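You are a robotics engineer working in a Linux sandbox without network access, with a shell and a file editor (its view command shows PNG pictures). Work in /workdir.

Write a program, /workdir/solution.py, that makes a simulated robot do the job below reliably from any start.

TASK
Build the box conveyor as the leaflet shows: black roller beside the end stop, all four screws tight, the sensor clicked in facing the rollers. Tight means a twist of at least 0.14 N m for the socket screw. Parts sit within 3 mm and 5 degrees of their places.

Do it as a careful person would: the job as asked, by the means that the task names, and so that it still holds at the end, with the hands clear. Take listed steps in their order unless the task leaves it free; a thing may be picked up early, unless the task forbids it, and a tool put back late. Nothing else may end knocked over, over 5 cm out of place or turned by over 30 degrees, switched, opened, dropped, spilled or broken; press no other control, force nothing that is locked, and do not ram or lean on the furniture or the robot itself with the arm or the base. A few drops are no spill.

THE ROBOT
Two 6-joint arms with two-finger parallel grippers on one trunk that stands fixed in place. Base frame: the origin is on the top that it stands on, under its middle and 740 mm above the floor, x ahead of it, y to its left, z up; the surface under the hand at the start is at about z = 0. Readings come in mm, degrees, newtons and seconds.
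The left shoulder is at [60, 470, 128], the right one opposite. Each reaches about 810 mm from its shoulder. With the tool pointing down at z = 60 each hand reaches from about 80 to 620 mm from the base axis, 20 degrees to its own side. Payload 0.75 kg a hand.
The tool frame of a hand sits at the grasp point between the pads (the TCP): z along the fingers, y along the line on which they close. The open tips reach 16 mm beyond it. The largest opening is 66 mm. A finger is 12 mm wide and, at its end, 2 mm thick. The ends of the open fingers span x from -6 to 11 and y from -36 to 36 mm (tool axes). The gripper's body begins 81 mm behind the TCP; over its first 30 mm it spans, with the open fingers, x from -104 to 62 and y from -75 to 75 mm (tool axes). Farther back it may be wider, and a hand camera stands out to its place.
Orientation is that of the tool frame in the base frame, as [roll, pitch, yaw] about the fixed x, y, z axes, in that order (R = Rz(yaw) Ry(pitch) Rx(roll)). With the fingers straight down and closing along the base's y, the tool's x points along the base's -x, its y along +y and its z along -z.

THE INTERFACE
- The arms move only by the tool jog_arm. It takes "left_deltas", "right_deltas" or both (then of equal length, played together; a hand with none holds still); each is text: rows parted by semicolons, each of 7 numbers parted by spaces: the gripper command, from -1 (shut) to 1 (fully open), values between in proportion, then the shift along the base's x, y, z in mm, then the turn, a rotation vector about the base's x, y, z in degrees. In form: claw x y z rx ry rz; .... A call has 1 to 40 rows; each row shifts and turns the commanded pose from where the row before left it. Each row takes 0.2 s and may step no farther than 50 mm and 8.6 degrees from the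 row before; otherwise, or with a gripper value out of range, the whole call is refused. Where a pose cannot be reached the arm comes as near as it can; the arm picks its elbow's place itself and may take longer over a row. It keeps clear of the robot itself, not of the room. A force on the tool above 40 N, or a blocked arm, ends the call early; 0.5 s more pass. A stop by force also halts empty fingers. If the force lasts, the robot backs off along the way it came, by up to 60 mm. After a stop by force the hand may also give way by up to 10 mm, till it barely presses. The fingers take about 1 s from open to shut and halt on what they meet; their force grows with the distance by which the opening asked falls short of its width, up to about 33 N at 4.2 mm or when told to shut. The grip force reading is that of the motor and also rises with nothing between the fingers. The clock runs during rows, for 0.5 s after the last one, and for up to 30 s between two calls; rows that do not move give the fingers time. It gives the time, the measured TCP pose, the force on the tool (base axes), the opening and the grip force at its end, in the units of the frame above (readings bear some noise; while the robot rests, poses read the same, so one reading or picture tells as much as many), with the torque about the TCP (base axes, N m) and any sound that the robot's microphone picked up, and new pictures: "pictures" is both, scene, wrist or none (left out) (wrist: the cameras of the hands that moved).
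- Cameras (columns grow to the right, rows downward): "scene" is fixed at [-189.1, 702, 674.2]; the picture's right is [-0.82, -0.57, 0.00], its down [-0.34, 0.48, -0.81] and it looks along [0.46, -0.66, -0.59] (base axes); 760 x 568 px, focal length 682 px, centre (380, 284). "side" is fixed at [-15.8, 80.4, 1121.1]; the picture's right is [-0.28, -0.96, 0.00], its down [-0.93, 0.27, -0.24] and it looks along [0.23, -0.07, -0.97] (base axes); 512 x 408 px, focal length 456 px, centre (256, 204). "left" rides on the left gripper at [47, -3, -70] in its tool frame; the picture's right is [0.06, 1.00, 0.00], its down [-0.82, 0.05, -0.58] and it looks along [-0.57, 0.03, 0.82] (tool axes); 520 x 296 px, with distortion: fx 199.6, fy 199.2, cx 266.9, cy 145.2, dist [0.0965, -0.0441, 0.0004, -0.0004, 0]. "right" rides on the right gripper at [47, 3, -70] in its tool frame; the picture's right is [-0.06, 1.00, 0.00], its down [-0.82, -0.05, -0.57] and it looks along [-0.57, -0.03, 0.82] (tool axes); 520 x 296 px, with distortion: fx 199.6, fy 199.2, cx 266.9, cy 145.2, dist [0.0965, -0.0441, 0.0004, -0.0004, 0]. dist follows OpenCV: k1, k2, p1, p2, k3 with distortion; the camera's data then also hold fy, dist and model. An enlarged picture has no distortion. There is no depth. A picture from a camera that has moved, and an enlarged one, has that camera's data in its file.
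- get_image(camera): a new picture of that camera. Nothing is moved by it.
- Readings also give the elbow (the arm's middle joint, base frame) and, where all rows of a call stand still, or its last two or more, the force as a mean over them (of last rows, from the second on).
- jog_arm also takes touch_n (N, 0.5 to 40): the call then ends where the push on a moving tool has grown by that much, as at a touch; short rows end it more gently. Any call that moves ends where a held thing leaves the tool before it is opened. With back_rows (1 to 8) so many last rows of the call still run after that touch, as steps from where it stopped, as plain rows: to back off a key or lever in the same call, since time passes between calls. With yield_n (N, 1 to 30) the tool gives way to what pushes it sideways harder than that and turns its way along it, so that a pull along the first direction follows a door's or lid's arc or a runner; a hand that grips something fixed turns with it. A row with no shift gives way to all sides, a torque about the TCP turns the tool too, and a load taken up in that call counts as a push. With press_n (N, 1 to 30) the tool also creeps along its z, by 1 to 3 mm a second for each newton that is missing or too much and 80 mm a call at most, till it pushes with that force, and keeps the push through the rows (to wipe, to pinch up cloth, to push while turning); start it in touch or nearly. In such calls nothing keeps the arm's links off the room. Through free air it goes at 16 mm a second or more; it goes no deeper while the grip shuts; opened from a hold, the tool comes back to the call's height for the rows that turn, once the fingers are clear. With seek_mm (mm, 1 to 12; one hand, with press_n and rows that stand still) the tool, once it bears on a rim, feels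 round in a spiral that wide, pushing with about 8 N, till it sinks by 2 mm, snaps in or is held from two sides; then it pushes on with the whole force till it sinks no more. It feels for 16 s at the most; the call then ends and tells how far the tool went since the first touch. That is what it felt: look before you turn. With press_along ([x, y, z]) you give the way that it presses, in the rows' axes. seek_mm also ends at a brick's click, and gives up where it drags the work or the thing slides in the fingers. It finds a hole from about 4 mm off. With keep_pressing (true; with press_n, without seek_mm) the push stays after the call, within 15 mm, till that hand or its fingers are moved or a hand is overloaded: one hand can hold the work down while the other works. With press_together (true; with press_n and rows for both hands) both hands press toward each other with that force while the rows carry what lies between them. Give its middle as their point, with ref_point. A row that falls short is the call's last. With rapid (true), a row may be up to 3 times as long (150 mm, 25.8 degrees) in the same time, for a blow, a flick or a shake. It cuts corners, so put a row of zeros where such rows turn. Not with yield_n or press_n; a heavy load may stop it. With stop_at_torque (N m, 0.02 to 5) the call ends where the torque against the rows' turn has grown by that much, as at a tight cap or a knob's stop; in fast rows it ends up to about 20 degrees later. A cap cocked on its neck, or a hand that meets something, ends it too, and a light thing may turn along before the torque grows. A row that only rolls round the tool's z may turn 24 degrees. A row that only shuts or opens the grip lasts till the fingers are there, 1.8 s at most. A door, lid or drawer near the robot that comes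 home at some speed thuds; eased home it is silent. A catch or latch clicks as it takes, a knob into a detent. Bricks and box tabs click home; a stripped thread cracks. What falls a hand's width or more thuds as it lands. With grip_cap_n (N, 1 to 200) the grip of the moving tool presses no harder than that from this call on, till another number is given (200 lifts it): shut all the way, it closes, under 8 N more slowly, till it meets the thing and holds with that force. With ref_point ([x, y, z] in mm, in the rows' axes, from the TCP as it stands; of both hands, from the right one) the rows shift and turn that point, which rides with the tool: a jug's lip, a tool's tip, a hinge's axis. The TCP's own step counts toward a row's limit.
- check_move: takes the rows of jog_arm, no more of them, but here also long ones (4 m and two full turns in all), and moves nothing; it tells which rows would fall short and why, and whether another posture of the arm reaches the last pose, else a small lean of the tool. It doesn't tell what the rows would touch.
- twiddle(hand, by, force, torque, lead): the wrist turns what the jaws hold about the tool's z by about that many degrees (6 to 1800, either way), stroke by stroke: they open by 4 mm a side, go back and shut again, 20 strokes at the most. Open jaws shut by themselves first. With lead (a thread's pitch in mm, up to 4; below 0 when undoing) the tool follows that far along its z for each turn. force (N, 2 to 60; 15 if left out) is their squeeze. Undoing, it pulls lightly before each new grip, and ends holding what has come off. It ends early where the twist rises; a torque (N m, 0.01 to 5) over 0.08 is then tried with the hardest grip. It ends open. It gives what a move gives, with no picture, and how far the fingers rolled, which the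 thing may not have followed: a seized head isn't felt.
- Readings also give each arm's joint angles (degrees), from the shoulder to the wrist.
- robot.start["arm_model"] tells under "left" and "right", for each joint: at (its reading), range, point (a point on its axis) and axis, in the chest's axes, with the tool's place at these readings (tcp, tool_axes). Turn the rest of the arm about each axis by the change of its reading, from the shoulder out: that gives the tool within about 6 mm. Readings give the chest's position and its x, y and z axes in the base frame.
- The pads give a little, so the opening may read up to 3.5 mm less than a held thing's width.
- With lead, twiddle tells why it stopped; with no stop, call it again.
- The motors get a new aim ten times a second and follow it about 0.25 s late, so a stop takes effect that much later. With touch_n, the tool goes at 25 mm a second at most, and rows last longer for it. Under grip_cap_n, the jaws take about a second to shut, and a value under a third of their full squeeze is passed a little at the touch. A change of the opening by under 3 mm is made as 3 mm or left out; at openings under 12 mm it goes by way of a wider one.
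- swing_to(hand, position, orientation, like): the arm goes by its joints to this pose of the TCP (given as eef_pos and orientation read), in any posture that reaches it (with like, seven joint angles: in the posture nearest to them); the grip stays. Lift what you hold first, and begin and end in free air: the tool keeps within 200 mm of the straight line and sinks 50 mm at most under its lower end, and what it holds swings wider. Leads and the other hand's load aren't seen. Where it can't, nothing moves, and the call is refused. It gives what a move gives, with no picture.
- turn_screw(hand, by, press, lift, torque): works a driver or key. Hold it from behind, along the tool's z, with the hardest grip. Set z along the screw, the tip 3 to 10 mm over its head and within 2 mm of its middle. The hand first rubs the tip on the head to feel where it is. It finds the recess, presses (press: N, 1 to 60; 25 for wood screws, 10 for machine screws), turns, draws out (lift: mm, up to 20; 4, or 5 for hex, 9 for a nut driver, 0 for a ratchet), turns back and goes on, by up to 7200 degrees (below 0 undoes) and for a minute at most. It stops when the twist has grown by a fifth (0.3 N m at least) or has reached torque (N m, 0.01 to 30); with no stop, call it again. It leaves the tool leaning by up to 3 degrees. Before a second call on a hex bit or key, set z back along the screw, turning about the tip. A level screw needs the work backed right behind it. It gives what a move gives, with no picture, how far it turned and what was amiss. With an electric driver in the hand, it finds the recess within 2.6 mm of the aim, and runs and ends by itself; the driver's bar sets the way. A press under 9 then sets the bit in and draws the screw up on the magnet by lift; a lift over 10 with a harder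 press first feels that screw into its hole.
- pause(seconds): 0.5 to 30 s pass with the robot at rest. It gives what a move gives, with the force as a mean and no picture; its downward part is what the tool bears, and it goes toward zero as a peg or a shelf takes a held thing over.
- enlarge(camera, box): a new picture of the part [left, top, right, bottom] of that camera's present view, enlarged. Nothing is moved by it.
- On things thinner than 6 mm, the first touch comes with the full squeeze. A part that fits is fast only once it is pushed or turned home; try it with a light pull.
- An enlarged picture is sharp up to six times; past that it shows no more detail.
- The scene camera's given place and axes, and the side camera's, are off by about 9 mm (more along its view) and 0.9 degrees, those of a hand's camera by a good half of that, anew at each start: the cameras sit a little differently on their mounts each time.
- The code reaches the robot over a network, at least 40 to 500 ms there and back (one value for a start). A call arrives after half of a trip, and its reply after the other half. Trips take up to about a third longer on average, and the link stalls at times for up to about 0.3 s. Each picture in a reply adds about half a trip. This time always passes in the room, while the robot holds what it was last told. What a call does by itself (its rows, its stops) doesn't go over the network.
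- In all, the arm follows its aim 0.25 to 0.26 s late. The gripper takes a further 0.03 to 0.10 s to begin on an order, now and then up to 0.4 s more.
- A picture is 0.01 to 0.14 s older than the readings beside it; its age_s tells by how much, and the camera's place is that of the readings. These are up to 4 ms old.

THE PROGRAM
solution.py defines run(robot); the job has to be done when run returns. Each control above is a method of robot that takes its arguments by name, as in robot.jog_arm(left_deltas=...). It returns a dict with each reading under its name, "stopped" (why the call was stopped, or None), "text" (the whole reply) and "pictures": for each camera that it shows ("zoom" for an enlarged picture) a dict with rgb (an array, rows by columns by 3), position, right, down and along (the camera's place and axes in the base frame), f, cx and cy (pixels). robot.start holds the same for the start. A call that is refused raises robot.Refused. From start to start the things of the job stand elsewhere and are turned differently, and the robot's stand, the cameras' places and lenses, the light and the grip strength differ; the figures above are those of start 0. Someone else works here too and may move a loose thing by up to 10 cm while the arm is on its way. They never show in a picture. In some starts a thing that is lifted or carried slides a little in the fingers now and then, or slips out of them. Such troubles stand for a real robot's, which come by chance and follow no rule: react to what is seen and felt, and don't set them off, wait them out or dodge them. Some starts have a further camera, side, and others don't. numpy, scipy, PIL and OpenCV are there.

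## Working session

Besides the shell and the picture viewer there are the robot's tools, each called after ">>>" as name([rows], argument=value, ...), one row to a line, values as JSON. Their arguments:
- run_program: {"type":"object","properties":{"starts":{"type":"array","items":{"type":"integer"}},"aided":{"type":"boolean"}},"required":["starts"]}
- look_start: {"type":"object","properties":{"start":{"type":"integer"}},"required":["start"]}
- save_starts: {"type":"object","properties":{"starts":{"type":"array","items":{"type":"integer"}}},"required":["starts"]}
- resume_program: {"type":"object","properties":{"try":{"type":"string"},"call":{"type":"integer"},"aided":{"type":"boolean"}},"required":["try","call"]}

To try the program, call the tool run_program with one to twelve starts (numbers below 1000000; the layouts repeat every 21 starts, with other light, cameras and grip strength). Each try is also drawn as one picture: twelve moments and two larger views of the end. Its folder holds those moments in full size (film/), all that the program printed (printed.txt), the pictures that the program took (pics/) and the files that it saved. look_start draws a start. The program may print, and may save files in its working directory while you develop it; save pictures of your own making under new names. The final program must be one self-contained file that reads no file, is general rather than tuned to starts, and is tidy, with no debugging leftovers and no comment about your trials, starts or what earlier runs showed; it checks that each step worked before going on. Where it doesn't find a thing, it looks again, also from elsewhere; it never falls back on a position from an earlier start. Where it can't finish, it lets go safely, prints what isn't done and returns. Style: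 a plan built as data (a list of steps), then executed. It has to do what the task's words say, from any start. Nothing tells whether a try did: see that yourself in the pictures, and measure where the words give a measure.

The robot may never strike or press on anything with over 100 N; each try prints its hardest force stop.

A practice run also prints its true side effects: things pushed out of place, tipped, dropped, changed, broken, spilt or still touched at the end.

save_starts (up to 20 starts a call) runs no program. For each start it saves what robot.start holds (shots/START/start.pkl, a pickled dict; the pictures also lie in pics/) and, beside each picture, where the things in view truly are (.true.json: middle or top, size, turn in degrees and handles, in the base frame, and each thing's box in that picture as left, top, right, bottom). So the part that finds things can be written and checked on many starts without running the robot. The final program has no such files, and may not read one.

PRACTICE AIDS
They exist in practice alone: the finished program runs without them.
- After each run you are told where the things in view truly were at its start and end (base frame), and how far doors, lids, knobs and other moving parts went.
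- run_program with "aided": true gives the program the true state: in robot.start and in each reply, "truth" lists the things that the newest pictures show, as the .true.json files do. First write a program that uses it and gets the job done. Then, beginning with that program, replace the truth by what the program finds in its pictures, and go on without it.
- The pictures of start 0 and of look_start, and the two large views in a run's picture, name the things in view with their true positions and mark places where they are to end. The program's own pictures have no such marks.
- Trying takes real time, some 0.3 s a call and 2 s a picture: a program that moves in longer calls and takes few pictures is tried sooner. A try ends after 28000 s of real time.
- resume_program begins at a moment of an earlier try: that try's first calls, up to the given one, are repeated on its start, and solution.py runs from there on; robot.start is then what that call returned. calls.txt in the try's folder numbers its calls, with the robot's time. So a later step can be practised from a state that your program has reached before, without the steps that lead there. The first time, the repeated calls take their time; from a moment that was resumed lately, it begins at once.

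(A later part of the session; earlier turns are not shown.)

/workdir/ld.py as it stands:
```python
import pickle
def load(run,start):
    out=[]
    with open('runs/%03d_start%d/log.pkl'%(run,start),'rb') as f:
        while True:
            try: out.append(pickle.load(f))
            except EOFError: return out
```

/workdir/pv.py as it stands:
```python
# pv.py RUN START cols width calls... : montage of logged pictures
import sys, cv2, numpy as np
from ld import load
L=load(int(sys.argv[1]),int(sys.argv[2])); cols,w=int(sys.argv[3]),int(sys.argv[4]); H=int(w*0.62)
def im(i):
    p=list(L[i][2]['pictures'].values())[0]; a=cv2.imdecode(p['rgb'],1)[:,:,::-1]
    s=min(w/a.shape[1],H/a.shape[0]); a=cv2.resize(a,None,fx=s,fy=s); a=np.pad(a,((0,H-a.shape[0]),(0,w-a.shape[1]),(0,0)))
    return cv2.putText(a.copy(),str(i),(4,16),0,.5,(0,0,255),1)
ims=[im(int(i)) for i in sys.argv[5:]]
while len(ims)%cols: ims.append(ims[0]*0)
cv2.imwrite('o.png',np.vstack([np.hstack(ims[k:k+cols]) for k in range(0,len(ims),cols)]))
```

>>> run_program(starts=[52,42,45,51,53,56,57,59], aided=true)

```text
start 52: the program ran to its end; ended at 1706 s after 1320 calls; force stops 1, the hardest at 40 N; side effects: none; picture: runs/040_start52/film.png
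truly, at the start (base frame, mm): steel roller middle [351.0, 502.0, 14.0], turned 119.0 degrees; steel roller middle [280.0, 384.0, 22.0], turned -90.0 degrees; steel roller middle [280.0, 336.0, 22.0], turned -90.0 degrees; steel roller middle [210.0, 237.0, 14.0], turned 108.0 degrees; steel roller middle [487.0, 415.0, 22.0], turned -83.0 degrees; steel roller middle [492.0, 368.0, 22.0], turned -83.0 degrees; brake roller middle [462.0, 240.0, 14.0], turned 77.0 degrees; guide rail middle [455.0, 21.0, 19.0], turned -87.0 degrees; guide rail middle [515.0, 25.0, 19.0], turned -87.0 degrees; end stop middle [455.0, -240.0, 16.0], turned 12.0 degrees; socket screw middle [136.0, -238.0, 18.0], turned -64.0 degrees; socket screw middle [284.0, -177.0, 5.0], turned -141.0 degrees; socket screw middle [169.0, -306.0, 18.0], turned -64.0 degrees; socket screw middle [186.0, -340.0, 18.0], turned -64.0 degrees; box sensor middle [355.0, -444.0, 11.0], turned -95.0 degrees; roller rest middle [280.0, 360.0, 14.0], turned -90.0 degrees
truly, at the end (base frame, mm): steel roller middle [304.0, 85.0, 40.0], turned 90.0 degrees; steel roller middle [304.0, 185.0, 40.0], turned -90.0 degrees; steel roller middle [303.0, 135.0, 40.0], turned 90.0 degrees; steel roller middle [304.0, -65.0, 40.0], turned 90.0 degrees; steel roller middle [303.0, 35.0, 40.0], turned -90.0 degrees; steel roller middle [303.0, -15.0, 40.0], turned -90.0 degrees; brake roller middle [302.0, -115.0, 40.0], turned 90.0 degrees; guide rail middle [234.0, 35.0, 57.0], turned -90.0 degrees; guide rail middle [372.0, 35.0, 57.0], turned -90.0 degrees; end stop middle [303.0, -155.0, 56.0], turned 90.0 degrees; socket screw middle [372.0, -90.0, 58.0], turned -140.0 degrees; socket screw middle [234.0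, 160.0, 58.0], turned -116.0 degrees; socket screw middle [234.0, -90.0, 58.0], turned 87.0 degrees; box sensor middle [399.0, 10.0, 66.0], turned -90.0 degrees; hex driver middle [204.0, -379.0, 65.0], turned -64.0 degrees; roller rest middle [280.0, 360.0, 14.0], turned -90.0 degrees
95 0 69 37 70 43 45 41 39 57 41 37 172 42 200 49 154 93 187 44 134 44 4

start 42: the program ran to its end; ended at 879 s after 529 calls; force stops 1, the hardest at 40 N; side effects: none; picture: runs/040_start42/film.png
truly, at the start (base frame, mm): steel roller middle [296.0, 390.0, 14.0], turned 140.0 degrees; steel roller middle [126.0, 277.0, 22.0], turned -57.0 degrees; steel roller middle [152.0, 236.0, 22.0], turned -57.0 degrees; steel roller middle [178.0, 196.0, 22.0], turned -57.0 degrees; steel roller middle [430.0, 322.0, 18.0], turned -44.0 degrees; steel roller middle [426.0, 233.0, 22.0], turned -91.0 degrees; brake roller middle [426.0, 185.0, 22.0], turned -91.0 degrees; guide rail middle [253.0, -51.0, 13.0], turned -86.0 degrees; guide rail middle [423.0, -235.0, 17.0], turned 97.0 degrees; end stop middle [352.0, -367.0, 16.0], turned -165.0 degrees; socket screw middle [107.0, -245.0, 5.0], turned -143.0 degrees; socket screw middle [242.0, -274.0, 5.0], turned -145.0 degrees; socket screw middle [258.0, -453.0, 18.0], turned -94.0 degrees; socket screw middle [255.0, -491.0, 18.0], turned -94.0 degrees; box sensor middle [395.0, -466.0, 11.0], turned -73.0 degrees; rail rest middle [414.0, -91.0, 6.0], turned -93.0 degrees
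truly, at the end (base frame, mm): steel roller middle [253.0, -115.0, 40.0], turned -90.0 degrees; steel roller middle [253.0, 35.0, 40.0], turned -90.0 degrees; steel roller middle [253.0, 85.0, 40.0], turned -90.0 degrees; steel roller middle [252.0, -65.0, 40.0], turned -90.0 degrees; steel roller middle [254.0, -165.0, 40.0], turned -90.0 degrees; steel roller middle [253.0, -15.0, 40.0], turned 90.0 degrees; brake roller middle [254.0, -215.0, 40.0], turned 90.0 degrees; guide rail middle [43.0, -19.0, 13.0], turned -90.0 degrees; guide rail middle [322.0, -65.0, 57.0], turned -90.0 degrees; end stop middle [352.0, -367.0, 16.0], turned -165.0 degrees; socket screw middle [242.0, -274.0, 5.0], turned -145.0 degrees; socket screw middle [258.0, -453.0, 18.0], turned -94.0 degrees; socket screw middle [255.0, -491.0, 18.0], turned -94.0 degrees; box sensor middle [395.0, -466.0, 11.0], turned -73.0 degrees; roller rest middle [426.0, 233.0, 14.0], turned -90.0 degrees; roller rest middle [138.0, 258.0, 14.0], turned -57.0 degrees
88 58 48 45 34 47 37 29 86 50 350FAIL

start 45: the program ran to its end; ended at 1340 s after 1197 calls; force stops 0; side effects: none; picture: runs/040_start45/film.png
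truly, at the start (base frame, mm): steel roller middle [334.0, 479.0, 14.0], turned -100.0 degrees; steel roller middle [203.0, 306.0, 22.0], turned -86.0 degrees; steel roller middle [206.0, 258.0, 22.0], turned -86.0 degrees; steel roller middle [210.0, 210.0, 22.0], turned -86.0 degrees; steel roller middle [530.0, 379.0, 18.0], turned -65.0 degrees; steel roller middle [510.0, 298.0, 22.0], turned -101.0 degrees; brake roller middle [470.0, 188.0, 14.0], turned -91.0 degrees; guide rail middle [432.0, -15.0, 15.0], turned 99.0 degrees; guide rail middle [526.0, -20.0, 19.0], turned -90.0 degrees; end stop middle [504.0, -275.0, 16.0], turned -83.0 degrees; socket screw middle [425.0, -258.0, 5.0], turned 20.0 degrees; socket screw middle [368.0, -248.0, 5.0], turned 12.0 degrees; socket screw middle [235.0, -339.0, 18.0], turned -92.0 degrees; socket screw middle [234.0, -377.0, 18.0], turned -92.0 degrees; box sensor middle [375.0, -308.0, 11.0], turned 70.0 degrees; roller rest middle [205.0, 282.0, 14.0], turned -86.0 degrees
truly, at the end (base frame, mm): steel roller middle [303.0, -15.0, 40.0], turned -90.0 degrees; steel roller middle [303.0, 135.0, 40.0], turned 90.0 degrees; steel roller middle [303.0, 85.0, 40.0], turned 90.0 degrees; steel roller middle [303.0, 35.0, 40.0], turned 90.0 degrees; steel roller middle [302.0, -115.0, 40.0], turned -90.0 degrees; steel roller middle [303.0, -65.0, 40.0], turned -90.0 degrees; brake roller middle [303.0, -165.0, 40.0], turned 90.0 degrees; guide rail middle [234.0, -15.0, 57.0], turned 90.0 degrees; guide rail middle [372.0, -15.0, 57.0], turned -90.0 degrees; end stop middle [303.0, -205.0, 56.0], turned -90.0 degrees; socket screw middle [372.0, 110.0, 58.0], turned -125.0 degrees; socket screw middle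 [234.0, 110.0, 58.0], turned -176.0 degrees; socket screw middle [372.0, -140.0, 58.0], turned -121.0 degrees; socket screw middle [234.0, -140.0, 58.0], turned -50.0 degrees; box sensor middle [399.0, -40.0, 66.0], turned -90.0 degrees; hex driver middle [232.0, -420.0, 65.0], turned -92.0 degrees
85 0 61 31 31 30 29 28 72 33 42 34 149 41 154 34 150 31 147 30 98 17 4

start 51: the program ran to its end; ended at 1479 s after 1239 calls; force stops 0; side effects: none; picture: runs/040_start51/film.png
truly, at the start (base frame, mm): steel roller middle [309.0, 492.0, 14.0], turned -109.0 degrees; steel roller middle [274.0, 327.0, 22.0], turned -104.0 degrees; steel roller middle [263.0, 280.0, 22.0], turned -104.0 degrees; steel roller middle [252.0, 234.0, 22.0], turned -104.0 degrees; steel roller middle [518.0, 342.0, 22.0], turned -120.0 degrees; steel roller middle [494.0, 300.0, 22.0], turned -120.0 degrees; brake roller middle [471.0, 258.0, 22.0], turned -120.0 degrees; guide rail middle [331.0, 9.0, 16.0], turned 86.0 degrees; guide rail middle [498.0, -58.0, 19.0], turned 101.0 degrees; end stop middle [427.0, -295.0, 16.0], turned -137.0 degrees; socket screw middle [273.0, -328.0, 18.0], turned -91.0 degrees; socket screw middle [151.0, -152.0, 5.0], turned -94.0 degrees; socket screw middle [271.0, -403.0, 18.0], turned -91.0 degrees; socket screw middle [214.0, -376.0, 5.0], turned 52.0 degrees; box sensor middle [573.0, -335.0, 11.0], turned 110.0 degrees; roller rest middle [269.0, 304.0, 14.0], turned -104.0 degrees
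truly, at the end (base frame, mm): steel roller middle [303.0, -65.0, 40.0], turned 90.0 degrees; steel roller middle [302.0, -15.0, 40.0], turned -90.0 degrees; steel roller middle [304.0, 85.0, 40.0], turned -90.0 degrees; steel roller middle [303.0, 35.0, 40.0], turned 90.0 degrees; steel roller middle [303.0, -115.0, 40.0], turned -90.0 degrees; steel roller middle [304.0, 135.0, 40.0], turned 90.0 degrees; brake roller middle [303.0, -165.0, 40.0], turned -90.0 degrees; guide rail middle [372.0, -15.0, 57.0], turned -90.0 degrees; guide rail middle [234.0, -15.0, 57.0], turned 90.0 degrees; end stop middle [303.0, -205.0, 56.0], turned 90.0 degrees; socket screw middle [372.0, -140.0, 58.0], turned 156.0 degrees; socket screw middle [234.0, -140.0, 58.0], turned -81.0 degrees; socket screw middle [372.0, 110.0, 58.0], turned 12.0 degrees; socket screw middle [234.0, 110.0, 58.0], turned -134.0 degrees; box sensor middle [399.0, -40.0, 66.0], turned -90.0 degrees; hex driver middle [270.0, -484.0, 65.0], turned -91.0 degrees
87 58 32 32 32 37 27 33 71 49 50 40 140 37 156 39 145 70 154 37 110 28 7

start 53: the program ran to its end; ended at 1719 s after 1377 calls; force stops 0; side effects: none; picture: runs/040_start53/film.png
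truly, at the start (base frame, mm): steel roller middle [284.0, 403.0, 18.0], turned -30.0 degrees; steel roller middle [242.0, 306.0, 22.0], turned -89.0 degrees; steel roller middle [243.0, 258.0, 22.0], turned -89.0 degrees; steel roller middle [248.0, 167.0, 18.0], turned -179.0 degrees; steel roller middle [470.0, 319.0, 18.0], turned 151.0 degrees; steel roller middle [445.0, 231.0, 22.0], turned -88.0 degrees; brake roller middle [447.0, 183.0, 22.0], turned -88.0 degrees; guide rail middle [384.0, -92.0, 14.0], turned 80.0 degrees; guide rail middle [479.0, -78.0, 19.0], turned -93.0 degrees; end stop middle [428.0, -319.0, 16.0], turned 68.0 degrees; socket screw middle [264.0, -429.0, 18.0], turned -102.0 degrees; socket screw middle [89.0, -318.0, 5.0], turned 150.0 degrees; socket screw middle [197.0, -560.0, 5.0], turned -88.0 degrees; box sensor middle [341.0, -313.0, 11.0], turned -95.0 degrees; roller rest middle [242.0, 282.0, 14.0], turned -89.0 degrees; roller rest middle [445.0, 231.0, 14.0], turned -88.0 degrees
truly, at the end (base frame, mm): steel roller middle [253.0, -115.0, 40.0], turned -90.0 degrees; steel roller middle [253.0, 35.0, 40.0], turned 90.0 degrees; steel roller middle [253.0, 85.0, 40.0], turned -90.0 degrees; steel roller middle [254.0, -165.0, 40.0], turned -90.0 degrees; steel roller middle [252.0, -15.0, 40.0], turned -90.0 degrees; steel roller middle [253.0, -65.0, 40.0], turned 90.0 degrees; brake roller middle [253.0, -215.0, 40.0], turned -90.0 degrees; guide rail middle [184.0, -65.0, 57.0], turned 90.0 degrees; guide rail middle [322.0, -65.0, 57.0], turned 90.0 degrees; end stop middle [253.0, -255.0, 56.0], turned 90.0 degrees; socket screw middle [184.0, -190.0, 58.0], turned -12.0 degrees; socket screw middle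 [322.0, -190.0, 58.0], turned 129.0 degrees; socket screw middle [322.0, 60.0, 58.0], turned -84.0 degrees; socket screw middle [184.0, 60.0, 58.0], turned -100.0 degrees; box sensor middle [349.0, -90.0, 66.0], turned -90.0 degrees; hex driver middle [275.0, -543.0, 65.0], turned -101.0 degrees
86 0 62 40 37 42 38 28 91 66 50 36 157 67 159 91 139 103 142 34 216 21 4

start 56: the program ran to its end; ended at 1759 s after 1262 calls; force stops 0; side effects: none; picture: runs/040_start56/film.png
truly, at the start (base frame, mm): steel roller middle [231.0, 452.0, 14.0], turned -63.0 degrees; steel roller middle [261.0, 291.0, 22.0], turned -79.0 degrees; steel roller middle [270.0, 244.0, 22.0], turned -79.0 degrees; steel roller middle [279.0, 196.0, 22.0], turned -79.0 degrees; steel roller middle [471.0, 375.0, 22.0], turned -96.0 degrees; steel roller middle [466.0, 327.0, 22.0], turned -96.0 degrees; brake roller middle [461.0, 279.0, 22.0], turned -96.0 degrees; guide rail middle [453.0, -33.0, 19.0], turned -81.0 degrees; guide rail middle [518.0, -76.0, 19.0], turned -87.0 degrees; end stop middle [427.0, -285.0, 16.0], turned -147.0 degrees; socket screw middle [293.0, -241.0, 18.0], turned -87.0 degrees; socket screw middle [330.0, -265.0, 11.0], turned -31.0 degrees; socket screw middle [177.0, -399.0, 5.0], turned -170.0 degrees; socket screw middle [215.0, -505.0, 5.0], turned -175.0 degrees; box sensor middle [416.0, -385.0, 11.0], turned 42.0 degrees; roller rest middle [466.0, 327.0, 14.0], turned -96.0 degrees
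truly, at the end (base frame, mm): steel roller middle [303.0, -115.0, 40.0], turned 90.0 degrees; steel roller middle [304.0, 35.0, 40.0], turned 90.0 degrees; steel roller middle [303.0, 85.0, 40.0], turned 90.0 degrees; steel roller middle [302.0, -15.0, 40.0], turned 90.0 degrees; steel roller middle [302.0, -65.0, 40.0], turned -90.0 degrees; steel roller middle [302.0, 135.0, 40.0], turned 90.0 degrees; brake roller middle [303.0, -165.0, 40.0], turned -90.0 degrees; guide rail middle [234.0, -15.0, 57.0], turned -90.0 degrees; guide rail middle [372.0, -15.0, 57.0], turned -90.0 degrees; end stop middle [303.0, -205.0, 56.0], turned -90.0 degrees; socket screw middle [372.0, -140.0, 58.0], turned -175.0 degrees; socket screw middle [234.0, 110.0, 58.0], turned -86.0 degrees; socket screw middle [234.0, -140.0, 58.0], turned 146.0 degrees; socket screw middle [372.0, 110.0, 58.0], turned -138.0 degrees; box sensor middle [399.0, -40.0, 66.0], turned -90.0 degrees; hex driver middle [301.0, -397.0, 65.0], turned -87.0 degrees
96 0 79 40 43 42 79 46 81 46 45 36 173 86 188 50 184 86 161 41 118 26 4

start 57: the program ran to its end; ended at 1603 s after 1151 calls; force stops 0; side effects: none; picture: runs/040_start57/film.png
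truly, at the start (base frame, mm): steel roller middle [217.0, 466.0, 14.0], turned 106.0 degrees; steel roller middle [234.0, 332.0, 22.0], turned -90.0 degrees; steel roller middle [234.0, 284.0, 22.0], turned -90.0 degrees; steel roller middle [232.0, 204.0, 19.0], turned 49.0 degrees; steel roller middle [415.0, 423.0, 17.0], turned 67.0 degrees; steel roller middle [442.0, 331.0, 22.0], turned -83.0 degrees; brake roller middle [448.0, 284.0, 22.0], turned -83.0 degrees; guide rail middle [443.0, -19.0, 19.0], turned -86.0 degrees; guide rail middle [512.0, -117.0, 19.0], turned -83.0 degrees; end stop middle [371.0, -294.0, 16.0], turned -6.0 degrees; box sensor middle [448.0, -463.0, 11.0], turned 80.0 degrees; hex driver middle [217.0, -420.0, 65.0], turned -69.0 degrees; roller rest middle [234.0, 308.0, 14.0], turned -90.0 degrees; roller rest middle [442.0, 331.0, 14.0], turned -83.0 degrees; screw holder middle [190.0, -349.0, 21.0], turned -70.0 degrees; rail rest middle [473.0, -17.0, 6.0], turned -86.0 degrees
truly, at the end (base frame, mm): steel roller middle [304.0, 85.0, 40.0], turned 90.0 degrees; steel roller middle [302.0, -15.0, 40.0], turned -90.0 degrees; steel roller middle [302.0, 35.0, 40.0], turned -90.0 degrees; steel roller middle [302.0, -115.0, 40.0], turned 90.0 degrees; steel roller middle [304.0, -65.0, 40.0], turned -90.0 degrees; steel roller middle [303.0, 135.0, 40.0], turned 90.0 degrees; brake roller middle [302.0, -165.0, 40.0], turned 90.0 degrees; guide rail middle [234.0, -15.0, 57.0], turned -90.0 degrees; guide rail middle [372.0, -15.0, 57.0], turned -90.0 degrees; end stop middle [303.0, -205.0, 56.0], turned 90.0 degrees; socket screw middle [372.0, -140.0, 58.0], turned 115.0 degrees; socket screw middle [234.0,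 -140.0, 58.0], turned -98.0 degrees; socket screw middle [372.0, 110.0, 58.0], turned -33.0 degrees; socket screw middle [234.0, 110.0, 58.0], turned -19.0 degrees; box sensor middle [399.0, -40.0, 66.0], turned -90.0 degrees; hex driver middle [217.0, -420.0, 65.0], turned -69.0 degrees
95 0 70 41 36 35 45 41 85 38 36 43 168 46 170 39 174 83 187 40 93 24 4

start 59: the program ran to its end; ended at 1776 s after 1212 calls; force stops 1, the hardest at 40 N; side effects: none; picture: runs/040_start59/film.png
truly, at the start (base frame, mm): steel roller middle [342.0, 487.0, 14.0], turned 45.0 degrees; steel roller middle [280.0, 334.0, 22.0], turned -90.0 degrees; steel roller middle [280.0, 286.0, 22.0], turned -90.0 degrees; steel roller middle [280.0, 238.0, 22.0], turned -90.0 degrees; steel roller middle [507.0, 365.0, 22.0], turned -117.0 degrees; steel roller middle [485.0, 323.0, 22.0], turned -117.0 degrees; brake roller middle [463.0, 280.0, 22.0], turned -117.0 degrees; guide rail middle [187.0, 33.0, 7.0], turned 96.0 degrees; guide rail middle [497.0, -25.0, 19.0], turned -92.0 degrees; end stop middle [409.0, -228.0, 16.0], turned -28.0 degrees; socket screw middle [172.0, -268.0, 18.0], turned -70.0 degrees; socket screw middle [198.0, -340.0, 18.0], turned -70.0 degrees; box sensor middle [499.0, -324.0, 11.0], turned 27.0 degrees; rail rest middle [467.0, -23.0, 6.0], turned -92.0 degrees; roller rest middle [280.0, 310.0, 14.0], turned -90.0 degrees; leaflet middle [661.0, -73.0, 133.0], turned -89.0 degrees
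truly, at the end (base frame, mm): steel roller middle [302.0, -115.0, 40.0], turned 90.0 degrees; steel roller middle [303.0, 85.0, 40.0], turned -90.0 degrees; steel roller middle [303.0, 135.0, 40.0], turned 90.0 degrees; steel roller middle [303.0, 35.0, 40.0], turned 90.0 degrees; steel roller middle [302.0, -65.0, 40.0], turned -90.0 degrees; steel roller middle [304.0, -15.0, 40.0], turned -90.0 degrees; brake roller middle [302.0, -165.0, 40.0], turned 90.0 degrees; guide rail middle [234.0, -15.0, 57.0], turned 90.0 degrees; guide rail middle [372.0, -15.0, 57.0], turned -90.0 degrees; end stop middle [303.0, -205.0, 56.0], turned 90.0 degrees; socket screw middle [372.0, -140.0, 58.0], turned 178.0 degrees; socket screw middle [234.0, -140.0, 58.0], turned -152.0 degrees; socket screw middle [372.0, 110.0, 58.0], turned 32.0 degrees; socket screw middle [234.0, 110.0, 58.0], turned -41.0 degrees; box sensor middle [399.0, -40.0, 66.0], turned -90.0 degrees; hex driver middle [225.0, -416.0, 65.0], turned -70.0 degrees
101 0 74 50 40 42 42 48 84 38 63 41 196 51 179 40 187 91 192 53 126 26 4
```

```bash
cd /workdir; for s in 52 42 45 51 53 56 57 59; do echo == $s; grep '!!' runs/040_start$s/notes.txt | cut -c1-150 | uniq -f3 -c; done; grep -v "   open" runs/040_start42/notes.txt | awk '/STEP 1 /,/STEP 2 /' | grep -v "move" | cut -c1-170;  awk '/STEP 10/,0' runs/040_start42/notes.txt | cut -c1-170 | head -70
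```

```text
== 52
      1 125 220s !! seat steel roller 3: the left arm was stopped: stopped in row 6 (left hand): the held thing left the tool; the commanded pose is now the m
      1 317 460s !! seat rail 1: the fingers missed the rail
      1 1302 1680s !! click in the sensor: the left arm was stopped: stopped in row 3 (left hand): the force on the tool passed its limit at 40 N (the reading
== 42
      1 384 548s !! seat rail 2: the right arm was stopped: stopped in row 6 (right hand): the force on the tool passed its limit at 40 N (the readings are fr
      1 387 554s !! seat rail 2: the part is not in the fingers
      4 396 567s !! seat rail 2: the rail is not where it was
== 45
== 51
      1 362 480s !! seat rail 2: the fingers missed the rail
== 53
      1 282 380s !! seat the black roller: the black roller is not where it was
      1 334 449s !! seat rail 1: the fingers missed the rail
      1 1296 1593s !! set the sensor: the sensor is not where it was
== 56
      1 190 322s !! seat steel roller 5: the left arm was stopped: stopped in row 6 (left hand): the held thing left the tool; the commanded pose is now the m
== 57
== 59
      1 1210 1769s !! click in the sensor: the right arm was stopped: stopped in row 3 (right hand): the force on the tool passed its limit at 40 N (the readi
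46 88s STEP 1 clear the frame
46 88s  plan right rail 252.4 -47.6 14.4 cost 8 tilt 3 hold 2 0 14 -0 -180 -0 open 41 spot 100 -50 14
50 125s   confirm True rail 251.7 -47.8 13.0 err -1.3 3.2 0.0 fits rai:0.88/307/1.0
52 127s   confirm True rail 251.7 -47.9 13.0 err -1.3 3.1 -0.0 fits rai:0.88/152/1.0
59 135s   measure True tool 251.4 -46.2 65.4 hold 2.7 -0.3 14.9 -0.0 179.8 -0.2 err -1.9 3.0 -0.4 S  q 37 74 -6 69 -28 rai:0.87/149/1.0 fra:0.85/234/1.0
61 140s   measure True tool 97.7 -48.6 66.7 hold 1.9 -0.1 15.5 -0.2 179.8 -0.0 err -1.7 2.5 -0.8 S  q 30 85 -5 66 -19 rai:0.87/149/1.0 fra:0.86/84/1.0
69 147s   confirm True rail 100.3 -51.1 7.0 err -1.7 1.9 -0.0 fits rai:0.88/301/1.0
69 147s STEP 2 seat steel roller 1
370 528s STEP 10 seat rail 2
370 528s  plan right rail 80.9 -74.8 15.5 cost 9 tilt 29 hold -5 0 19 -0 -156 -0 open 41 spot False
371 529s    open r 41 gap 40.8
372 533s    move r tool 77.4 -110.1 70.4 miss -1.9 -0.2 0.6 F -1 3 7 
373 533s   confirm True rail 57.1 -5.0 6.8 err -0.9 1.0 -0.2 fits rai:0.88/127/1.0
373 533s  plan right rail 57.1 -5.0 6.8 cost 55 tilt 25 hold -25 0 28 -0 -156 -0 open 34 spot False
373 533s  plan right rail 57.1 -5.0 6.8 cost 55 tilt 25 hold -25 0 28 -0 -156 -0 open 34 spot False
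374 535s    open r 34 gap 33.6
375 538s    move r tool 79.1 -54.3 62.9 miss 0.2 -0.2 -0.1 F -4 -14 -1 
376 538s   confirm True rail 56.6 -5.2 6.8 err -1.4 0.8 -0.2 fits rai:0.88/116/1.0
377 540s    move r tool 76.2 -44.9 41.2 miss 1.6 0.9 -1.2 F -2 -14 2 
378 540s   confirm True rail 56.4 -5.2 6.9 err -1.6 0.8 -0.1 fits rai:0.88/131/1.0
379 541s    move r tool 72.4 -40.5 29.7 miss 1.2 0.1 0.5 F -1 -14 3 
380 542s    move r tool 71.0 -40.1 28.5 miss -0.2 0.4 -0.8 F -3 -15 1 
381 543s    move r tool 69.1 -34.9 24.7 miss -0.0 2.8 2.6 F -0 -6 5 
382 544s    move r tool 69.2 -38.1 21.0 miss 0.2 -0.4 -1.0 F 1 2 4 
383 545s    open r 0 gap 27.0
384 548s !! seat rail 2: the right arm was stopped: stopped in row 6 (right hand): the force on the tool passed its limit at 40 N (the readings are from after the stop); 
385 548s    open r 0 gap 25.8
387 554s    move r seat 0.6 0.0 27.7 ends -0.0 -0.4 0.9 miss 0.1 -0.6 -2.6 F 0 2 8 
387 554s !! seat rail 2: the part is not in the fingers
388 555s    open r 15.00 gap 15.0
389 556s    move r tool 183.4 -98.9 143.4 miss 0.0 0.2 1.2 F -1 0 -10 
390 558s    open r 66.00 gap 66.0
391 561s    move r tool 183.2 -62.7 132.5 miss 0.5 0.2 -2.5 F -4 -18 -5 
392 561s   home False fra:0.85/244/1.0 rai:0.79/141/0.0 rai:0.63/156/0.0 rai:0.69/156/0.0 rai:0.79/139/0.0
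393 562s    open r 66.00 gap 66.0
394 567s    move r tool 184.1 -62.7 138.2 miss 1.4 0.2 3.1 F 2 6 -4 
395 567s   home False fra:0.84/274/1.0 rai:0.74/147/0.0 rai:0.69/147/0.0 rai:0.72/145/0.0 rai:0.73/147/0.0
396 567s   confirm False rail 182.6 -62.9 57.1 err -139.4 2.1 0.1 fits rai:0.73/128/0.0
396 567s   search rail 1 ['311 -7 65']
396 567s !! seat rail 2: the rail is not where it was
396 567s  plan left rail 310.8 -7.3 65.2 cost 9 tilt 11 hold 3 0 19 -0 -168 -0 open 41 spot False
397 573s    open l 41 gap 42.9
398 578s    move r tool 300.5 -409.6 223.9 miss 0.5 0.4 -1.0 F 12 4 4 
399 583s    move l tool 311.1 2.1 128.6 miss -1.7 0.1 0.0 F -9 19 -4 
400 583s   confirm True rail 318.9 -51.1 64.3 err -3.1 13.9 7.3 fits rai:0.78/150/1.0
400 583s  plan right rail 318.9 -51.1 64.3 cost 5 tilt 14 hold 2 0 17 -0 -168 -0 open 41 spot False
401 585s    open r 41 gap 41.1
402 590s    move l tool 301.1 412.0 225.9 miss 1.0 2.1 0.8 F 12 -4 5 
403 594s    move r tool 324.2 -65.7 123.6 miss 2.1 -2.5 -1.6 F -10 -15 -2 
404 594s   confirm False rail 318.9 -51.0 64.3 err -3.1 14.0 7.3 fits rai:0.88/120/0.0
404 594s   search rail 1 ['323 -72 68']
404 594s !! seat rail 2: the rail is not where it was
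404 594s  plan right rail 322.9 -71.9 67.6 cost 9 tilt 21 hold 2 0 17 -0 -168 -0 open 41 spot False
405 598s    open r 41 gap 41.1
406 600s    move r tool 303.5 -80.4 127.2 miss 0.1 0.6 1.3 F 8 16 1 
407 600s   confirm False rail 322.9 -71.9 67.6 err 0.9 -6.9 10.6 fits rai:0.73/118/0.0
407 600s   search rail 1 ['317 -69 65']
407 600s !! seat rail 2: the rail is not where it was
407 600s  plan right rail 317.3 -68.9 64.7 cost 6 tilt 10 hold 2 0 17 -0 -168 -0 open 41 spot False
408 604s    open r 41 gap 41.1
409 606s    move r tool 317.7 -78.5 125.5 miss 0.4 -0.5 -0.7 F -12 -15 -4 
410 606s   confirm False rail 317.3 -68.9 64.7 err -4.7 -3.9 7.7 fits rai:0.75/120/0.0
410 606s   search rail 1 []
410 606s !! seat rail 2: the rail is not where it was
411 610s    open r 66.00 gap 66.0
412 615s    move r tool 310.8 -118.9 240.2 miss -2.7 -1.2 5.2 F -3 -4 -9 
414 619s    move r tool 356.7 -119.3 214.3 miss -1.9 -0.9 -0.7 F -14 -20 -12 
415 619s   search rail 2 []
416 625s    move r tool 347.6 -134.5 214.9 miss 0.0 -1.4 -0.1 F 16 20 8 
417 625s   search rail 3 []
418 631s    move r tool 221.7 -134.6 216.3 miss -0.9 0.1 1.3 F 12 16 7 
419 631s   search rail 4 ['58 -102 27']
419 631s  plan right rail 58.3 -102.1 27.0 cost 15 tilt 26 hold 2 0 17 -0 -168 -0 open 41 spot False
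420 637s    open r 41 gap 41.1
421 642s    move r tool 83.2 -112.0 82.9 miss 0.3 0.8 -0.1 F 6 14 -3 
422 642s   confirm True rail 45.1 -67.9 19.0 err 2.1 -48.9 6.0 fits rai:0.80/172/1.0
423 644s    open r 66.00 gap 66.0
424 650s    move r tool 77.3 -61.5 89.2 miss 0.4 -2.1 -0.4 F -5 -18 -2 
```

View /workdir/runs/040_start42/film.png

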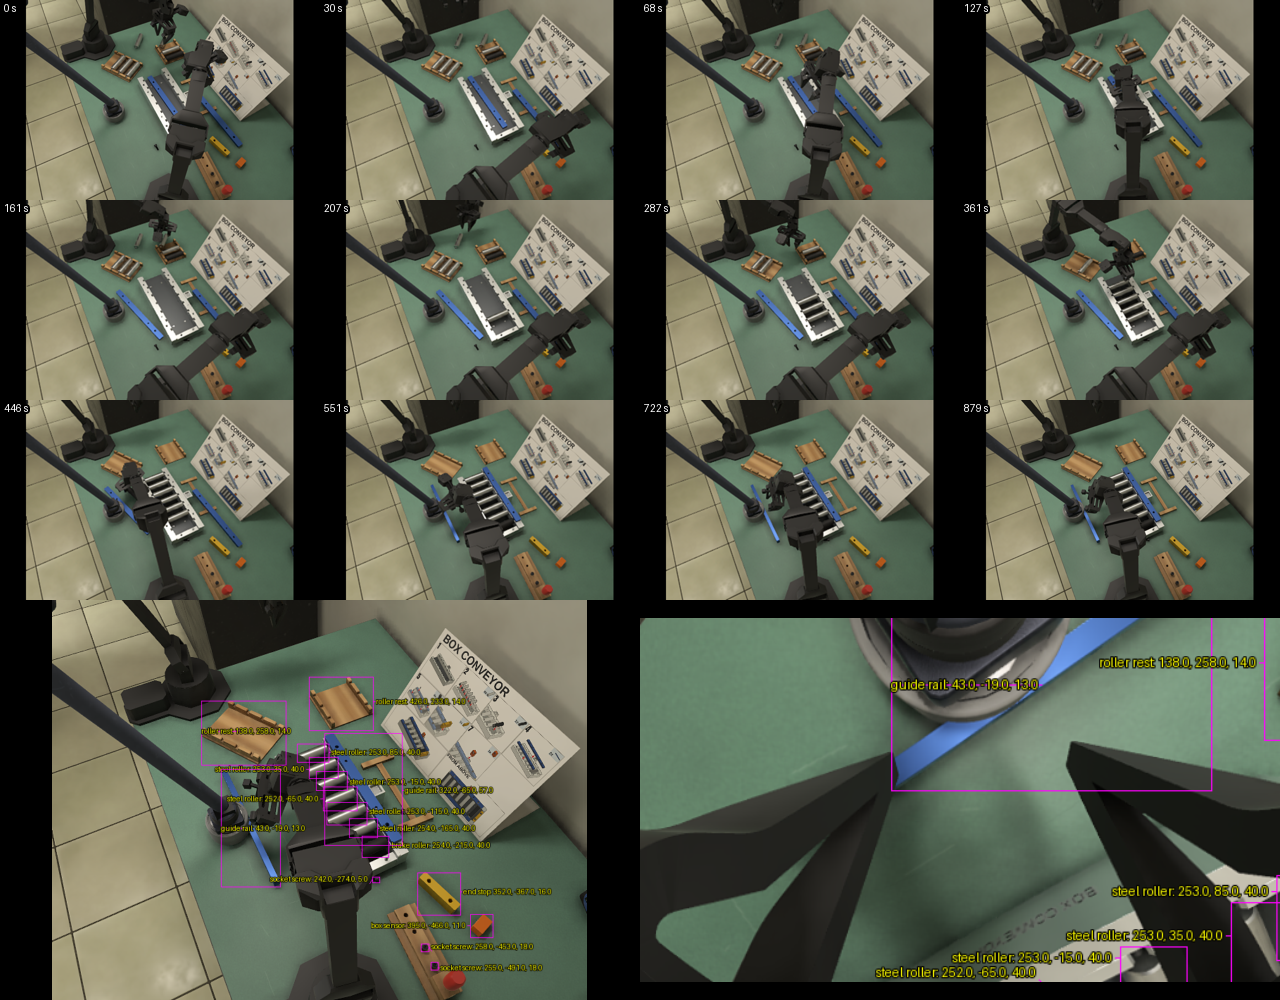

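```bash
cd /workdir && awk '/STEP 9/,/STEP 10/' runs/040_start42/notes.txt | grep -v "   open\|   move" | cut -c1-150; python3 - <<'EOF'
from ld import load
L=load(40,42)
for i in (384,386): print(i,L[i][1],L[i][2]['stopped'],L[i][2]['right_eef_pos'],L[i][2]['right_ft_force'],L[i][2]['right_wrist_torque'],L[i][2].get('heard'))
for i in range(305,392):
    t=[(x['centre'],x['tilt']) for x in L[i][2].get('truth') or [] if x['name']=='guide rail' and x['centre'][0]<150]
    if t: print(i,t,end=';')
print([i for i in range(420,530) if L[i][0]=='enlarge'])
EOF
python3 pv.py 40 42 2 520 373 378 422 425
```

```text
336 477s STEP 9 seat rail 1
336 477s  plan right rail 100.5 -51.7 7.0 cost 5 tilt 12 hold 2 0 17 -0 -168 -0 open 41 spot False
339 484s   confirm True rail 80.6 -75.0 15.6 err 22.6 -69.0 8.6 fits rai:0.72/141/1.0
339 484s  plan right rail 424.1 -230.7 19.1 cost 6 tilt 15 hold 2 0 17 -0 -168 -0 open 41 spot False
342 493s   confirm True rail 421.5 -229.9 18.0 err -1.5 5.1 1.0 fits rai:0.88/121/1.0
344 495s   confirm True rail 422.3 -230.8 16.8 err -0.7 4.2 -0.2 fits rai:0.88/133/1.0
356 516s   measure True seat -0.5 2.7 27.4 ends -0.0 0.4 1.2 hold 2.6 0.2 15.5 -0.3 -167.7 -1.5 err -1.8 3.6 -0.7 S 320.4 -61.8 q 33 74 3 63 -38 rai:0
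359 517s   measure True seat -1.6 0.0 12.2 ends -0.0 0.1 0.3 hold 2.2 -0.3 14.6 -0.3 -167.8 -1.6 err -1.5 3.7 -0.9 S 320.4 -61.9 q 34 76 4 61 -39 rai:
366 524s   measure True seat -1.2 -0.6 -0.8 ends -0.0 -0.4 -0.5 hold 2.2 0.3 14.6 -0.2 -167.2 -1.0 err -2.1 4.4 -0.9 S 320.4 -61.8 q 34 78 5 58 -40 ra
370 528s   home True fra:0.74/136/1.0 rai:0.88/122/1.0 rai:0.86/121/1.0 rai:0.88/121/1.0 rai:0.87/122/1.0
370 528s STEP 10 seat rail 2
384 {'right_deltas': '-1.0000 0.7840 7.1801 16.9321 2.3035 -0.2985 0.1385;-1.0000 0.5228 1.2808 13.2478 0.5622 -0.1632 -0.0732;-1.0000 0.3500 -0.3399 9.0106 -0.0004 -0.0868 -0.1124;-1.0000 0.3424 -0.3408 9.0125 0.0002 -0.0835 -0.1148;-1.0000 0.3343 -0.3419 9.0142 0.0007 -0.0801 -0.1171;-1.0000 0.3258 -0.3430 9.0157 0.0012 -0.0767 -0.1192', 'pictures': 'none'} stopped in row 6 (right hand): the force on the tool passed its limit at 40 N (the readings are from after the stop); the commanded pose is now the measured one [77.0, -46.6, 43.0] [3.1, -3.0, 3.9] [-0.34, 0.0, -0.08] None
386 {'right_deltas': '-1.0000 0.5681 2.9324 7.5988 1.0226 -0.2227 0.0899;-1.0000 0.5099 0.2078 13.1208 0.2423 -0.1494 -0.1214;-1.0000 0.3724 -0.4348 11.2744 0.0009 -0.0907 -0.1482;-1.0000 0.3584 -0.4365 11.2757 0.0016 -0.0853 -0.1514;-1.0000 0.3437 -0.4382 11.2766 0.0023 -0.0798 -0.1543', 'pictures': 'none'} stopped in row 5 (right hand): the held thing left the tool; the commanded pose is now the measured one [74.1, -48.6, 81.0] [-1.6, -3.5, -0.7] [0.17, -0.16, -0.06] None
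305 [([58.0, -6.0, 7.0], 0)];306 [([58.0, -6.0, 7.0], 0)];307 [([58.0, -6.0, 7.0], 0)];308 [([58.0, -6.0, 7.0], 0)];309 [([58.0, -6.0, 7.0], 0)];310 [([58.0, -6.0, 7.0], 0)];311 [([58.0, -6.0, 7.0], 0)];312 [([58.0, -6.0, 7.0], 0)];313 [([58.0, -6.0, 7.0], 0)];314 [([58.0, -6.0, 7.0], 0)];315 [([58.0, -6.0, 7.0], 0)];316 [([58.0, -6.0, 7.0], 0)];317 [([58.0, -6.0, 7.0], 0)];318 [([58.0, -6.0, 7.0], 0)];319 [([58.0, -6.0, 7.0], 0)];320 [([58.0, -6.0, 7.0], 0)];321 [([58.0, -6.0, 7.0], 0)];322 [([58.0, -6.0, 7.0], 0)];323 [([58.0, -6.0, 7.0], 0)];324 [([58.0, -6.0, 7.0], 0)];325 [([58.0, -6.0, 7.0], 0)];326 [([58.0, -6.0, 7.0], 0)];327 [([58.0, -6.0, 7.0], 0)];328 [([58.0, -6.0, 7.0], 0)];329 [([58.0, -6.0, 7.0], 0)];330 [([58.0, -6.0, 7.0], 0)];331 [([58.0, -6.0, 7.0], 0)];332 [([58.0, -6.0, 7.0], 0)];333 [([58.0, -6.0, 7.0], 0)];334 [([58.0, -6.0, 7.0], 0)];335 [([58.0, -6.0, 7.0], 0)];336 [([58.0, -6.0, 7.0], 0)];337 [([58.0, -6.0, 7.0], 0)];338 [([58.0, -6.0, 7.0], 0)];339 [([58.0, -6.0, 7.0], 0)];340 [([58.0, -6.0, 7.0], 0)];341 [([58.0, -6.0, 7.0], 0)];342 [([58.0, -6.0, 7.0], 0)];343 [([58.0, -6.0, 7.0], 0)];344 [([58.0, -6.0, 7.0], 0)];345 [([58.0, -6.0, 7.0], 0)];346 [([58.0, -6.0, 7.0], 0)];347 [([58.0, -6.0, 7.0], 0)];348 [([58.0, -6.0, 7.0], 0)];349 [([58.0, -6.0, 7.0], 0)];350 [([58.0, -6.0, 7.0], 0)];351 [([58.0, -6.0, 7.0], 0)];352 [([58.0, -6.0, 7.0], 0)];353 [([58.0, -6.0, 7.0], 0)];354 [([58.0, -6.0, 7.0], 0)];355 [([58.0, -6.0, 7.0], 0)];356 [([58.0, -6.0, 7.0], 0)];357 [([58.0, -6.0, 7.0], 0)];358 [([58.0, -6.0, 7.0], 0)];359 [([58.0, -6.0, 7.0], 0)];360 [([58.0, -6.0, 7.0], 0)];361 [([58.0, -6.0, 7.0], 0)];362 [([58.0, -6.0, 7.0], 0)];363 [([58.0, -6.0, 7.0], 0)];364 [([58.0, -6.0, 7.0], 0)];365 [([58.0, -6.0, 7.0], 0)];366 [([58.0, -6.0, 7.0], 0)];367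 [([58.0, -6.0, 7.0], 0)];368 [([58.0, -6.0, 7.0], 0)];369 [([58.0, -6.0, 7.0], 0)];370 [([58.0, -6.0, 7.0], 0)];371 [([58.0, -6.0, 7.0], 0)];372 [([58.0, -6.0, 7.0], 0)];373 [([58.0, -6.0, 7.0], 0)];374 [([58.0, -6.0, 7.0], 0)];375 [([58.0, -6.0, 7.0], 0)];376 [([58.0, -6.0, 7.0], 0)];377 [([58.0, -6.0, 7.0], 0)];378 [([58.0, -6.0, 7.0], 0)];379 [([58.0, -6.0, 7.0], 0)];380 [([58.0, -6.0, 7.0], 0)];381 [([58.0, -6.0, 7.0], 0)];382 [([58.0, -6.0, 7.0], 0)];383 [([58.0, -6.0, 7.0], 0)];384 [([66.0, -10.0, 27.0], 8)];385 [([66.0, -10.0, 26.0], 8)];386 [([43.0, -19.0, 13.0], 90)];387 [([43.0, -19.0, 13.0], 90)];388 [([43.0, -19.0, 13.0], 90)];389 [([43.0, -19.0, 13.0], 90)];390 [([43.0, -19.0, 13.0], 90)];391 [([43.0, -19.0, 13.0], 90)];[422, 425, 429, 433, 436, 439, 443, 447, 450, 453, 456, 459, 463, 467, 471, 474, 477, 480, 484, 487, 490, 494, 498, 501, 504, 507, 511, 515, 519, 523, 526, 529]
```

View /workdir/o.png

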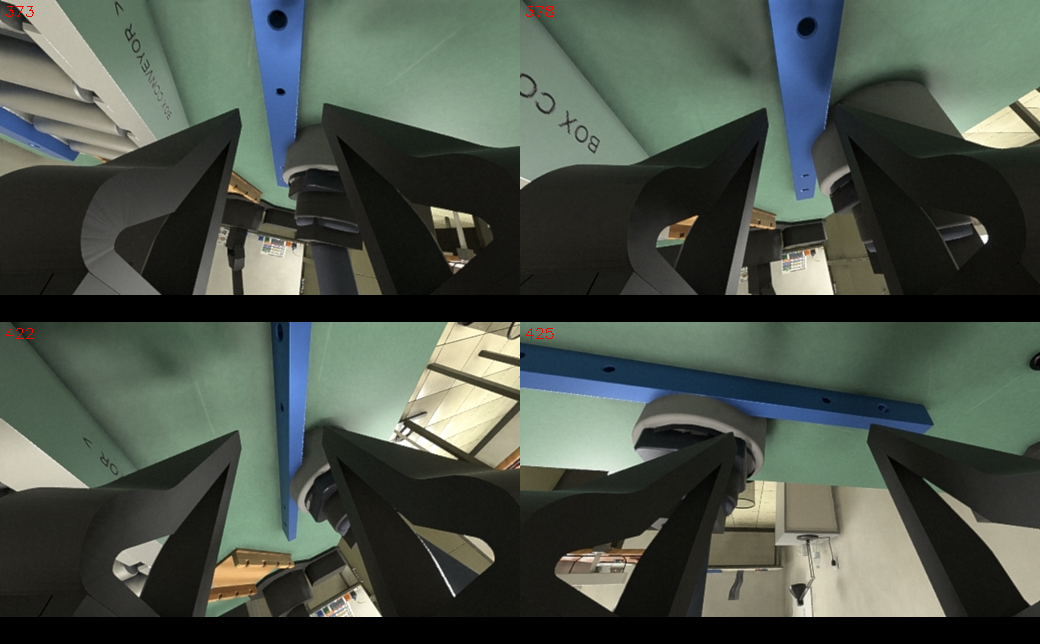

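```bash
cd /workdir && p(){ awk -v a=$2 -v b=$3 '$1>=a && $1<=b' runs/040_start$1/notes.txt | cut -c1-140; echo; }; p 52 302 317; p 51 348 362; p 53 320 334; p 52 1290 1320; p 59 1198 1212
```

```text
302 439s    open l 35.92 gap 35.6
303 441s    move l tool 272.4 -106.1 76.0 miss 0.6 -2.0 6.0 F 9 -23 -3 
304 442s    move l tool 268.0 -95.4 100.5 miss 0.7 2.9 4.0 F 8 -25 -0 
306 442s   home True fra:0.81/593/1.0 bla:0.79/199/0.8 bla:0.37/299/0.8 bla:0.50/293/0.8 bla:0.59/210/0.8
306 442s STEP 9 seat rail 1
306 442s  plan left rail 514.2 25.6 19.2 cost 10 tilt 24 hold 9 0 19 0 156 0 open 41 spot False
307 445s    open l 41 gap 40.6
308 450s    move l tool 508.3 60.4 72.1 miss -0.5 0.3 -2.0 F 2 -2 5 
309 450s   confirm True rail 513.6 24.3 19.0 err -1.4 -0.7 -0.0 fits rai:0.88/177/1.0
310 452s    move l tool 510.6 48.3 55.8 miss 0.6 -1.7 2.5 F -17 14 0 
311 452s   confirm True rail 513.5 24.1 19.0 err -1.5 -0.9 -0.0 fits rai:0.87/180/1.0
312 454s    move l tool 512.1 42.1 41.6 miss 0.8 -1.7 1.4 F -10 9 4 
313 454s    move l tool 510.7 43.3 38.1 miss -0.6 -0.4 -2.0 F -11 9 1 
314 456s    move l tool 511.5 43.6 42.0 miss 0.2 -0.1 1.9 F 25 -19 -2 
315 457s    move l tool 511.1 46.1 36.8 miss -0.2 2.3 -3.3 F -9 6 2 
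316 458s    open l 41 gap 40.6
317 460s    move l tool 508.5 65.1 78.0 miss 0.3 0.2 1.2 F 21 -17 -3 
317 460s !! seat rail 1: the fingers missed the rail

348 459s    move l tool 380.4 7.6 96.1 miss 1.0 -1.5 5.1 F 12 -14 -3 
349 461s    move l tool 380.1 18.4 118.1 miss -0.1 1.4 1.5 F 13 -16 -0 
350 461s   home True fra:0.80/261/1.0 rai:0.89/177/1.0 rai:0.88/177/0.9 rai:0.88/177/0.9 rai:0.88/177/0.9
350 461s STEP 10 seat rail 2
350 461s  plan right rail 504.3 -61.5 18.9 cost 7 tilt 24 hold 9 0 19 0 156 0 open 41 spot False
351 462s    open r 41 gap 42.6
352 467s    move l tool 300.3 410.0 225.3 miss 0.2 0.1 0.2 F 11 -3 4 
353 471s    move r tool 510.4 -95.2 71.8 miss 1.2 0.6 -2.2 F -19 -13 -0 
354 471s   confirm True rail 503.8 -60.7 19.3 err 5.8 -2.7 0.3 fits rai:0.88/179/1.0
355 472s    move r tool 509.6 -86.4 54.2 miss 1.8 -0.7 0.2 F -12 -8 2 
356 472s   confirm True rail 503.7 -60.8 19.4 err 5.7 -2.8 0.4 fits rai:0.88/179/1.0
357 474s    move r tool 506.9 -78.4 42.0 miss -0.1 1.6 1.1 F -10 -8 2 
358 475s    move r tool 507.3 -79.9 39.4 miss 0.3 0.1 -1.5 F -2 0 4 
359 476s    move r tool 506.8 -80.3 39.6 miss -0.2 -0.3 -1.2 F -16 -11 -0 
360 477s    move r tool 508.5 -77.7 45.0 miss 1.5 2.3 4.1 F 14 9 -5 
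361 478s    open r 41 gap 42.6
362 480s    move r tool 512.5 -94.8 90.6 miss 1.5 0.7 3.1 F 13 10 -4 
362 480s !! seat rail 2: the fingers missed the rail

320 428s    move r tool 269.6 -205.2 89.3 miss 0.4 0.8 0.3 F 0 -2 -9 
322 428s   home True fra:0.80/588/1.0 bla:0.76/230/0.9 bla:0.65/303/1.0 bla:0.62/223/0.9 bla:0.64/286/1.0
322 428s STEP 9 seat rail 1
322 428s  plan right rail 473.4 -81.2 19.4 cost 5 tilt 13 hold 2 0 17 0 168 0 open 41 spot False
323 430s    open r 41 gap 39.7
325 440s    move r tool 467.2 -96.0 78.8 miss -0.7 0.3 -0.5 F 3 3 6 
326 440s   confirm True rail 472.2 -80.9 19.9 err -6.8 -2.9 0.9 fits rai:0.88/155/1.0
327 442s    move r tool 471.5 -89.5 60.8 miss 2.5 1.4 2.7 F -13 -12 0 
328 442s   confirm True rail 472.1 -81.0 19.7 err -6.9 -3.0 0.7 fits rai:0.88/168/1.0
329 444s    move r tool 467.7 -87.9 41.6 miss -2.4 -0.0 -2.3 F 1 -1 6 
330 445s    move r tool 472.2 -87.0 43.9 miss 2.0 1.0 0.2 F -14 -13 -0 
331 446s    move r tool 469.9 -89.2 46.8 miss -0.2 -1.2 3.0 F 17 15 -3 
332 447s    move r tool 470.2 -89.4 39.5 miss 0.1 -1.5 -4.4 F -4 -3 3 
333 448s    open r 41 gap 39.7
334 449s    move r tool 468.3 -98.1 86.3 miss 1.2 0.4 3.2 F -1 -1 -8 
334 449s !! seat rail 1: the fingers missed the rail

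1291 1665s    move l tool 396.5 9.5 104.2 miss 0.7 -0.9 0.5 F 2 -2 7 
1293 1667s    move l tool 398.6 10.5 88.5 miss 0.9 0.1 1.3 F 1 -3 6 
1294 1668s    move l tool 397.6 11.5 84.2 miss -0.1 1.1 -3.0 F -6 11 0 
1295 1669s    move l tool 396.8 10.1 86.9 miss -0.9 -0.3 -0.3 F 0 -2 -8 
1296 1670s    move l tool 397.9 11.4 75.8 miss 0.2 0.9 -3.4 F -6 8 3 
1298 1672s    open l 0 gap 22.9
1299 1675s    push 5 400.0 9.7 74.6 [] [399.0, 10.0, 67.0, 0]
1300 1676s    push 9 400.0 9.7 74.6 [] [399.0, 10.0, 67.0, 0]
1302 1680s    open l 52 gap 51.8
1302 1680s !! click in the sensor: the left arm was stopped: stopped in row 3 (left hand): the force on the tool passed its limit at 40 N (t
1303 1682s    move l tool 396.4 11.3 114.7 miss -1.2 0.6 -4.3 F 1 -3 -7 
1304 1682s    open l 52 gap 51.8
1305 1684s    move l tool 393.4 8.6 123.5 miss -0.7 -1.8 0.2 F 15 -26 3 
1307 1686s    move l tool 395.6 10.1 101.6 miss 1.4 -0.3 -1.6 F 1 -3 6 
1309 1687s    move l tool 395.2 10.7 86.7 miss -0.8 0.2 -0.2 F 2 -3 6 
1310 1688s    move l tool 396.7 10.0 85.4 miss 0.6 -0.5 -1.4 F -6 7 2 
1311 1690s    move l tool 395.8 11.9 88.6 miss -0.2 1.4 1.8 F 14 -24 1 
1312 1691s    move l tool 396.1 9.5 77.9 miss -0.0 -0.9 -1.0 F 1 -3 6 
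1314 1694s    open l 0 gap 22.9
1315 1696s    push 5 398.7 8.7 79.9 [] [399.0, 10.0, 67.0, 1]
1316 1697s    push 9 399.0 8.7 78.7 ['snap'] [399.0, 10.0, 66.0, 0]
1318 1700s    open l 52 gap 51.8
1319 1702s    move l tool 397.5 8.4 126.7 miss 1.4 -2.0 2.8 F 2 -2 -8 
1319 1702s STEP 22 take the hands away
1320 1706s    move l tool 298.4 410.3 224.4 miss -1.6 0.3 -0.6 F 11 -4 3 

1198 1752s    move r tool 395.2 -42.5 105.3 miss -0.0 0.3 1.4 F 20 26 2 
1200 1754s    move r tool 396.8 -43.5 86.2 miss -0.4 -0.7 -0.9 F 3 4 6 
1201 1755s    move r tool 397.6 -42.8 85.8 miss 0.4 0.0 -1.3 F -16 -20 -4 
1202 1756s    move r tool 396.8 -43.0 88.0 miss -0.4 -0.2 0.9 F 18 26 2 
1203 1758s    move r tool 397.3 -43.6 78.5 miss 0.1 -0.8 -0.6 F 2 3 6 
1205 1761s    open r 0 gap 22.9
1206 1763s    push 5 400.6 -33.1 77.7 [] [399.0, -41.0, 67.0, 1]
1207 1765s    push 9 400.6 -33.0 77.5 [] [399.0, -41.0, 67.0, 1]
1208 1766s    push 13 400.6 -32.9 77.2 [] [399.0, -41.0, 67.0, 1]
1210 1769s    open r 52 gap 51.9
1210 1769s !! click in the sensor: the right arm was stopped: stopped in row 3 (right hand): the force on the tool passed its limit at 40 N 
1211 1771s    move r tool 396.9 -44.4 117.4 miss -0.9 -1.2 -4.8 F -0 -0 -9 
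1211 1771s STEP 22 take the hands away
1212 1776s    move r tool 299.0 -409.1 224.5 miss -1.0 0.9 -0.6 F 12 4 6 
```

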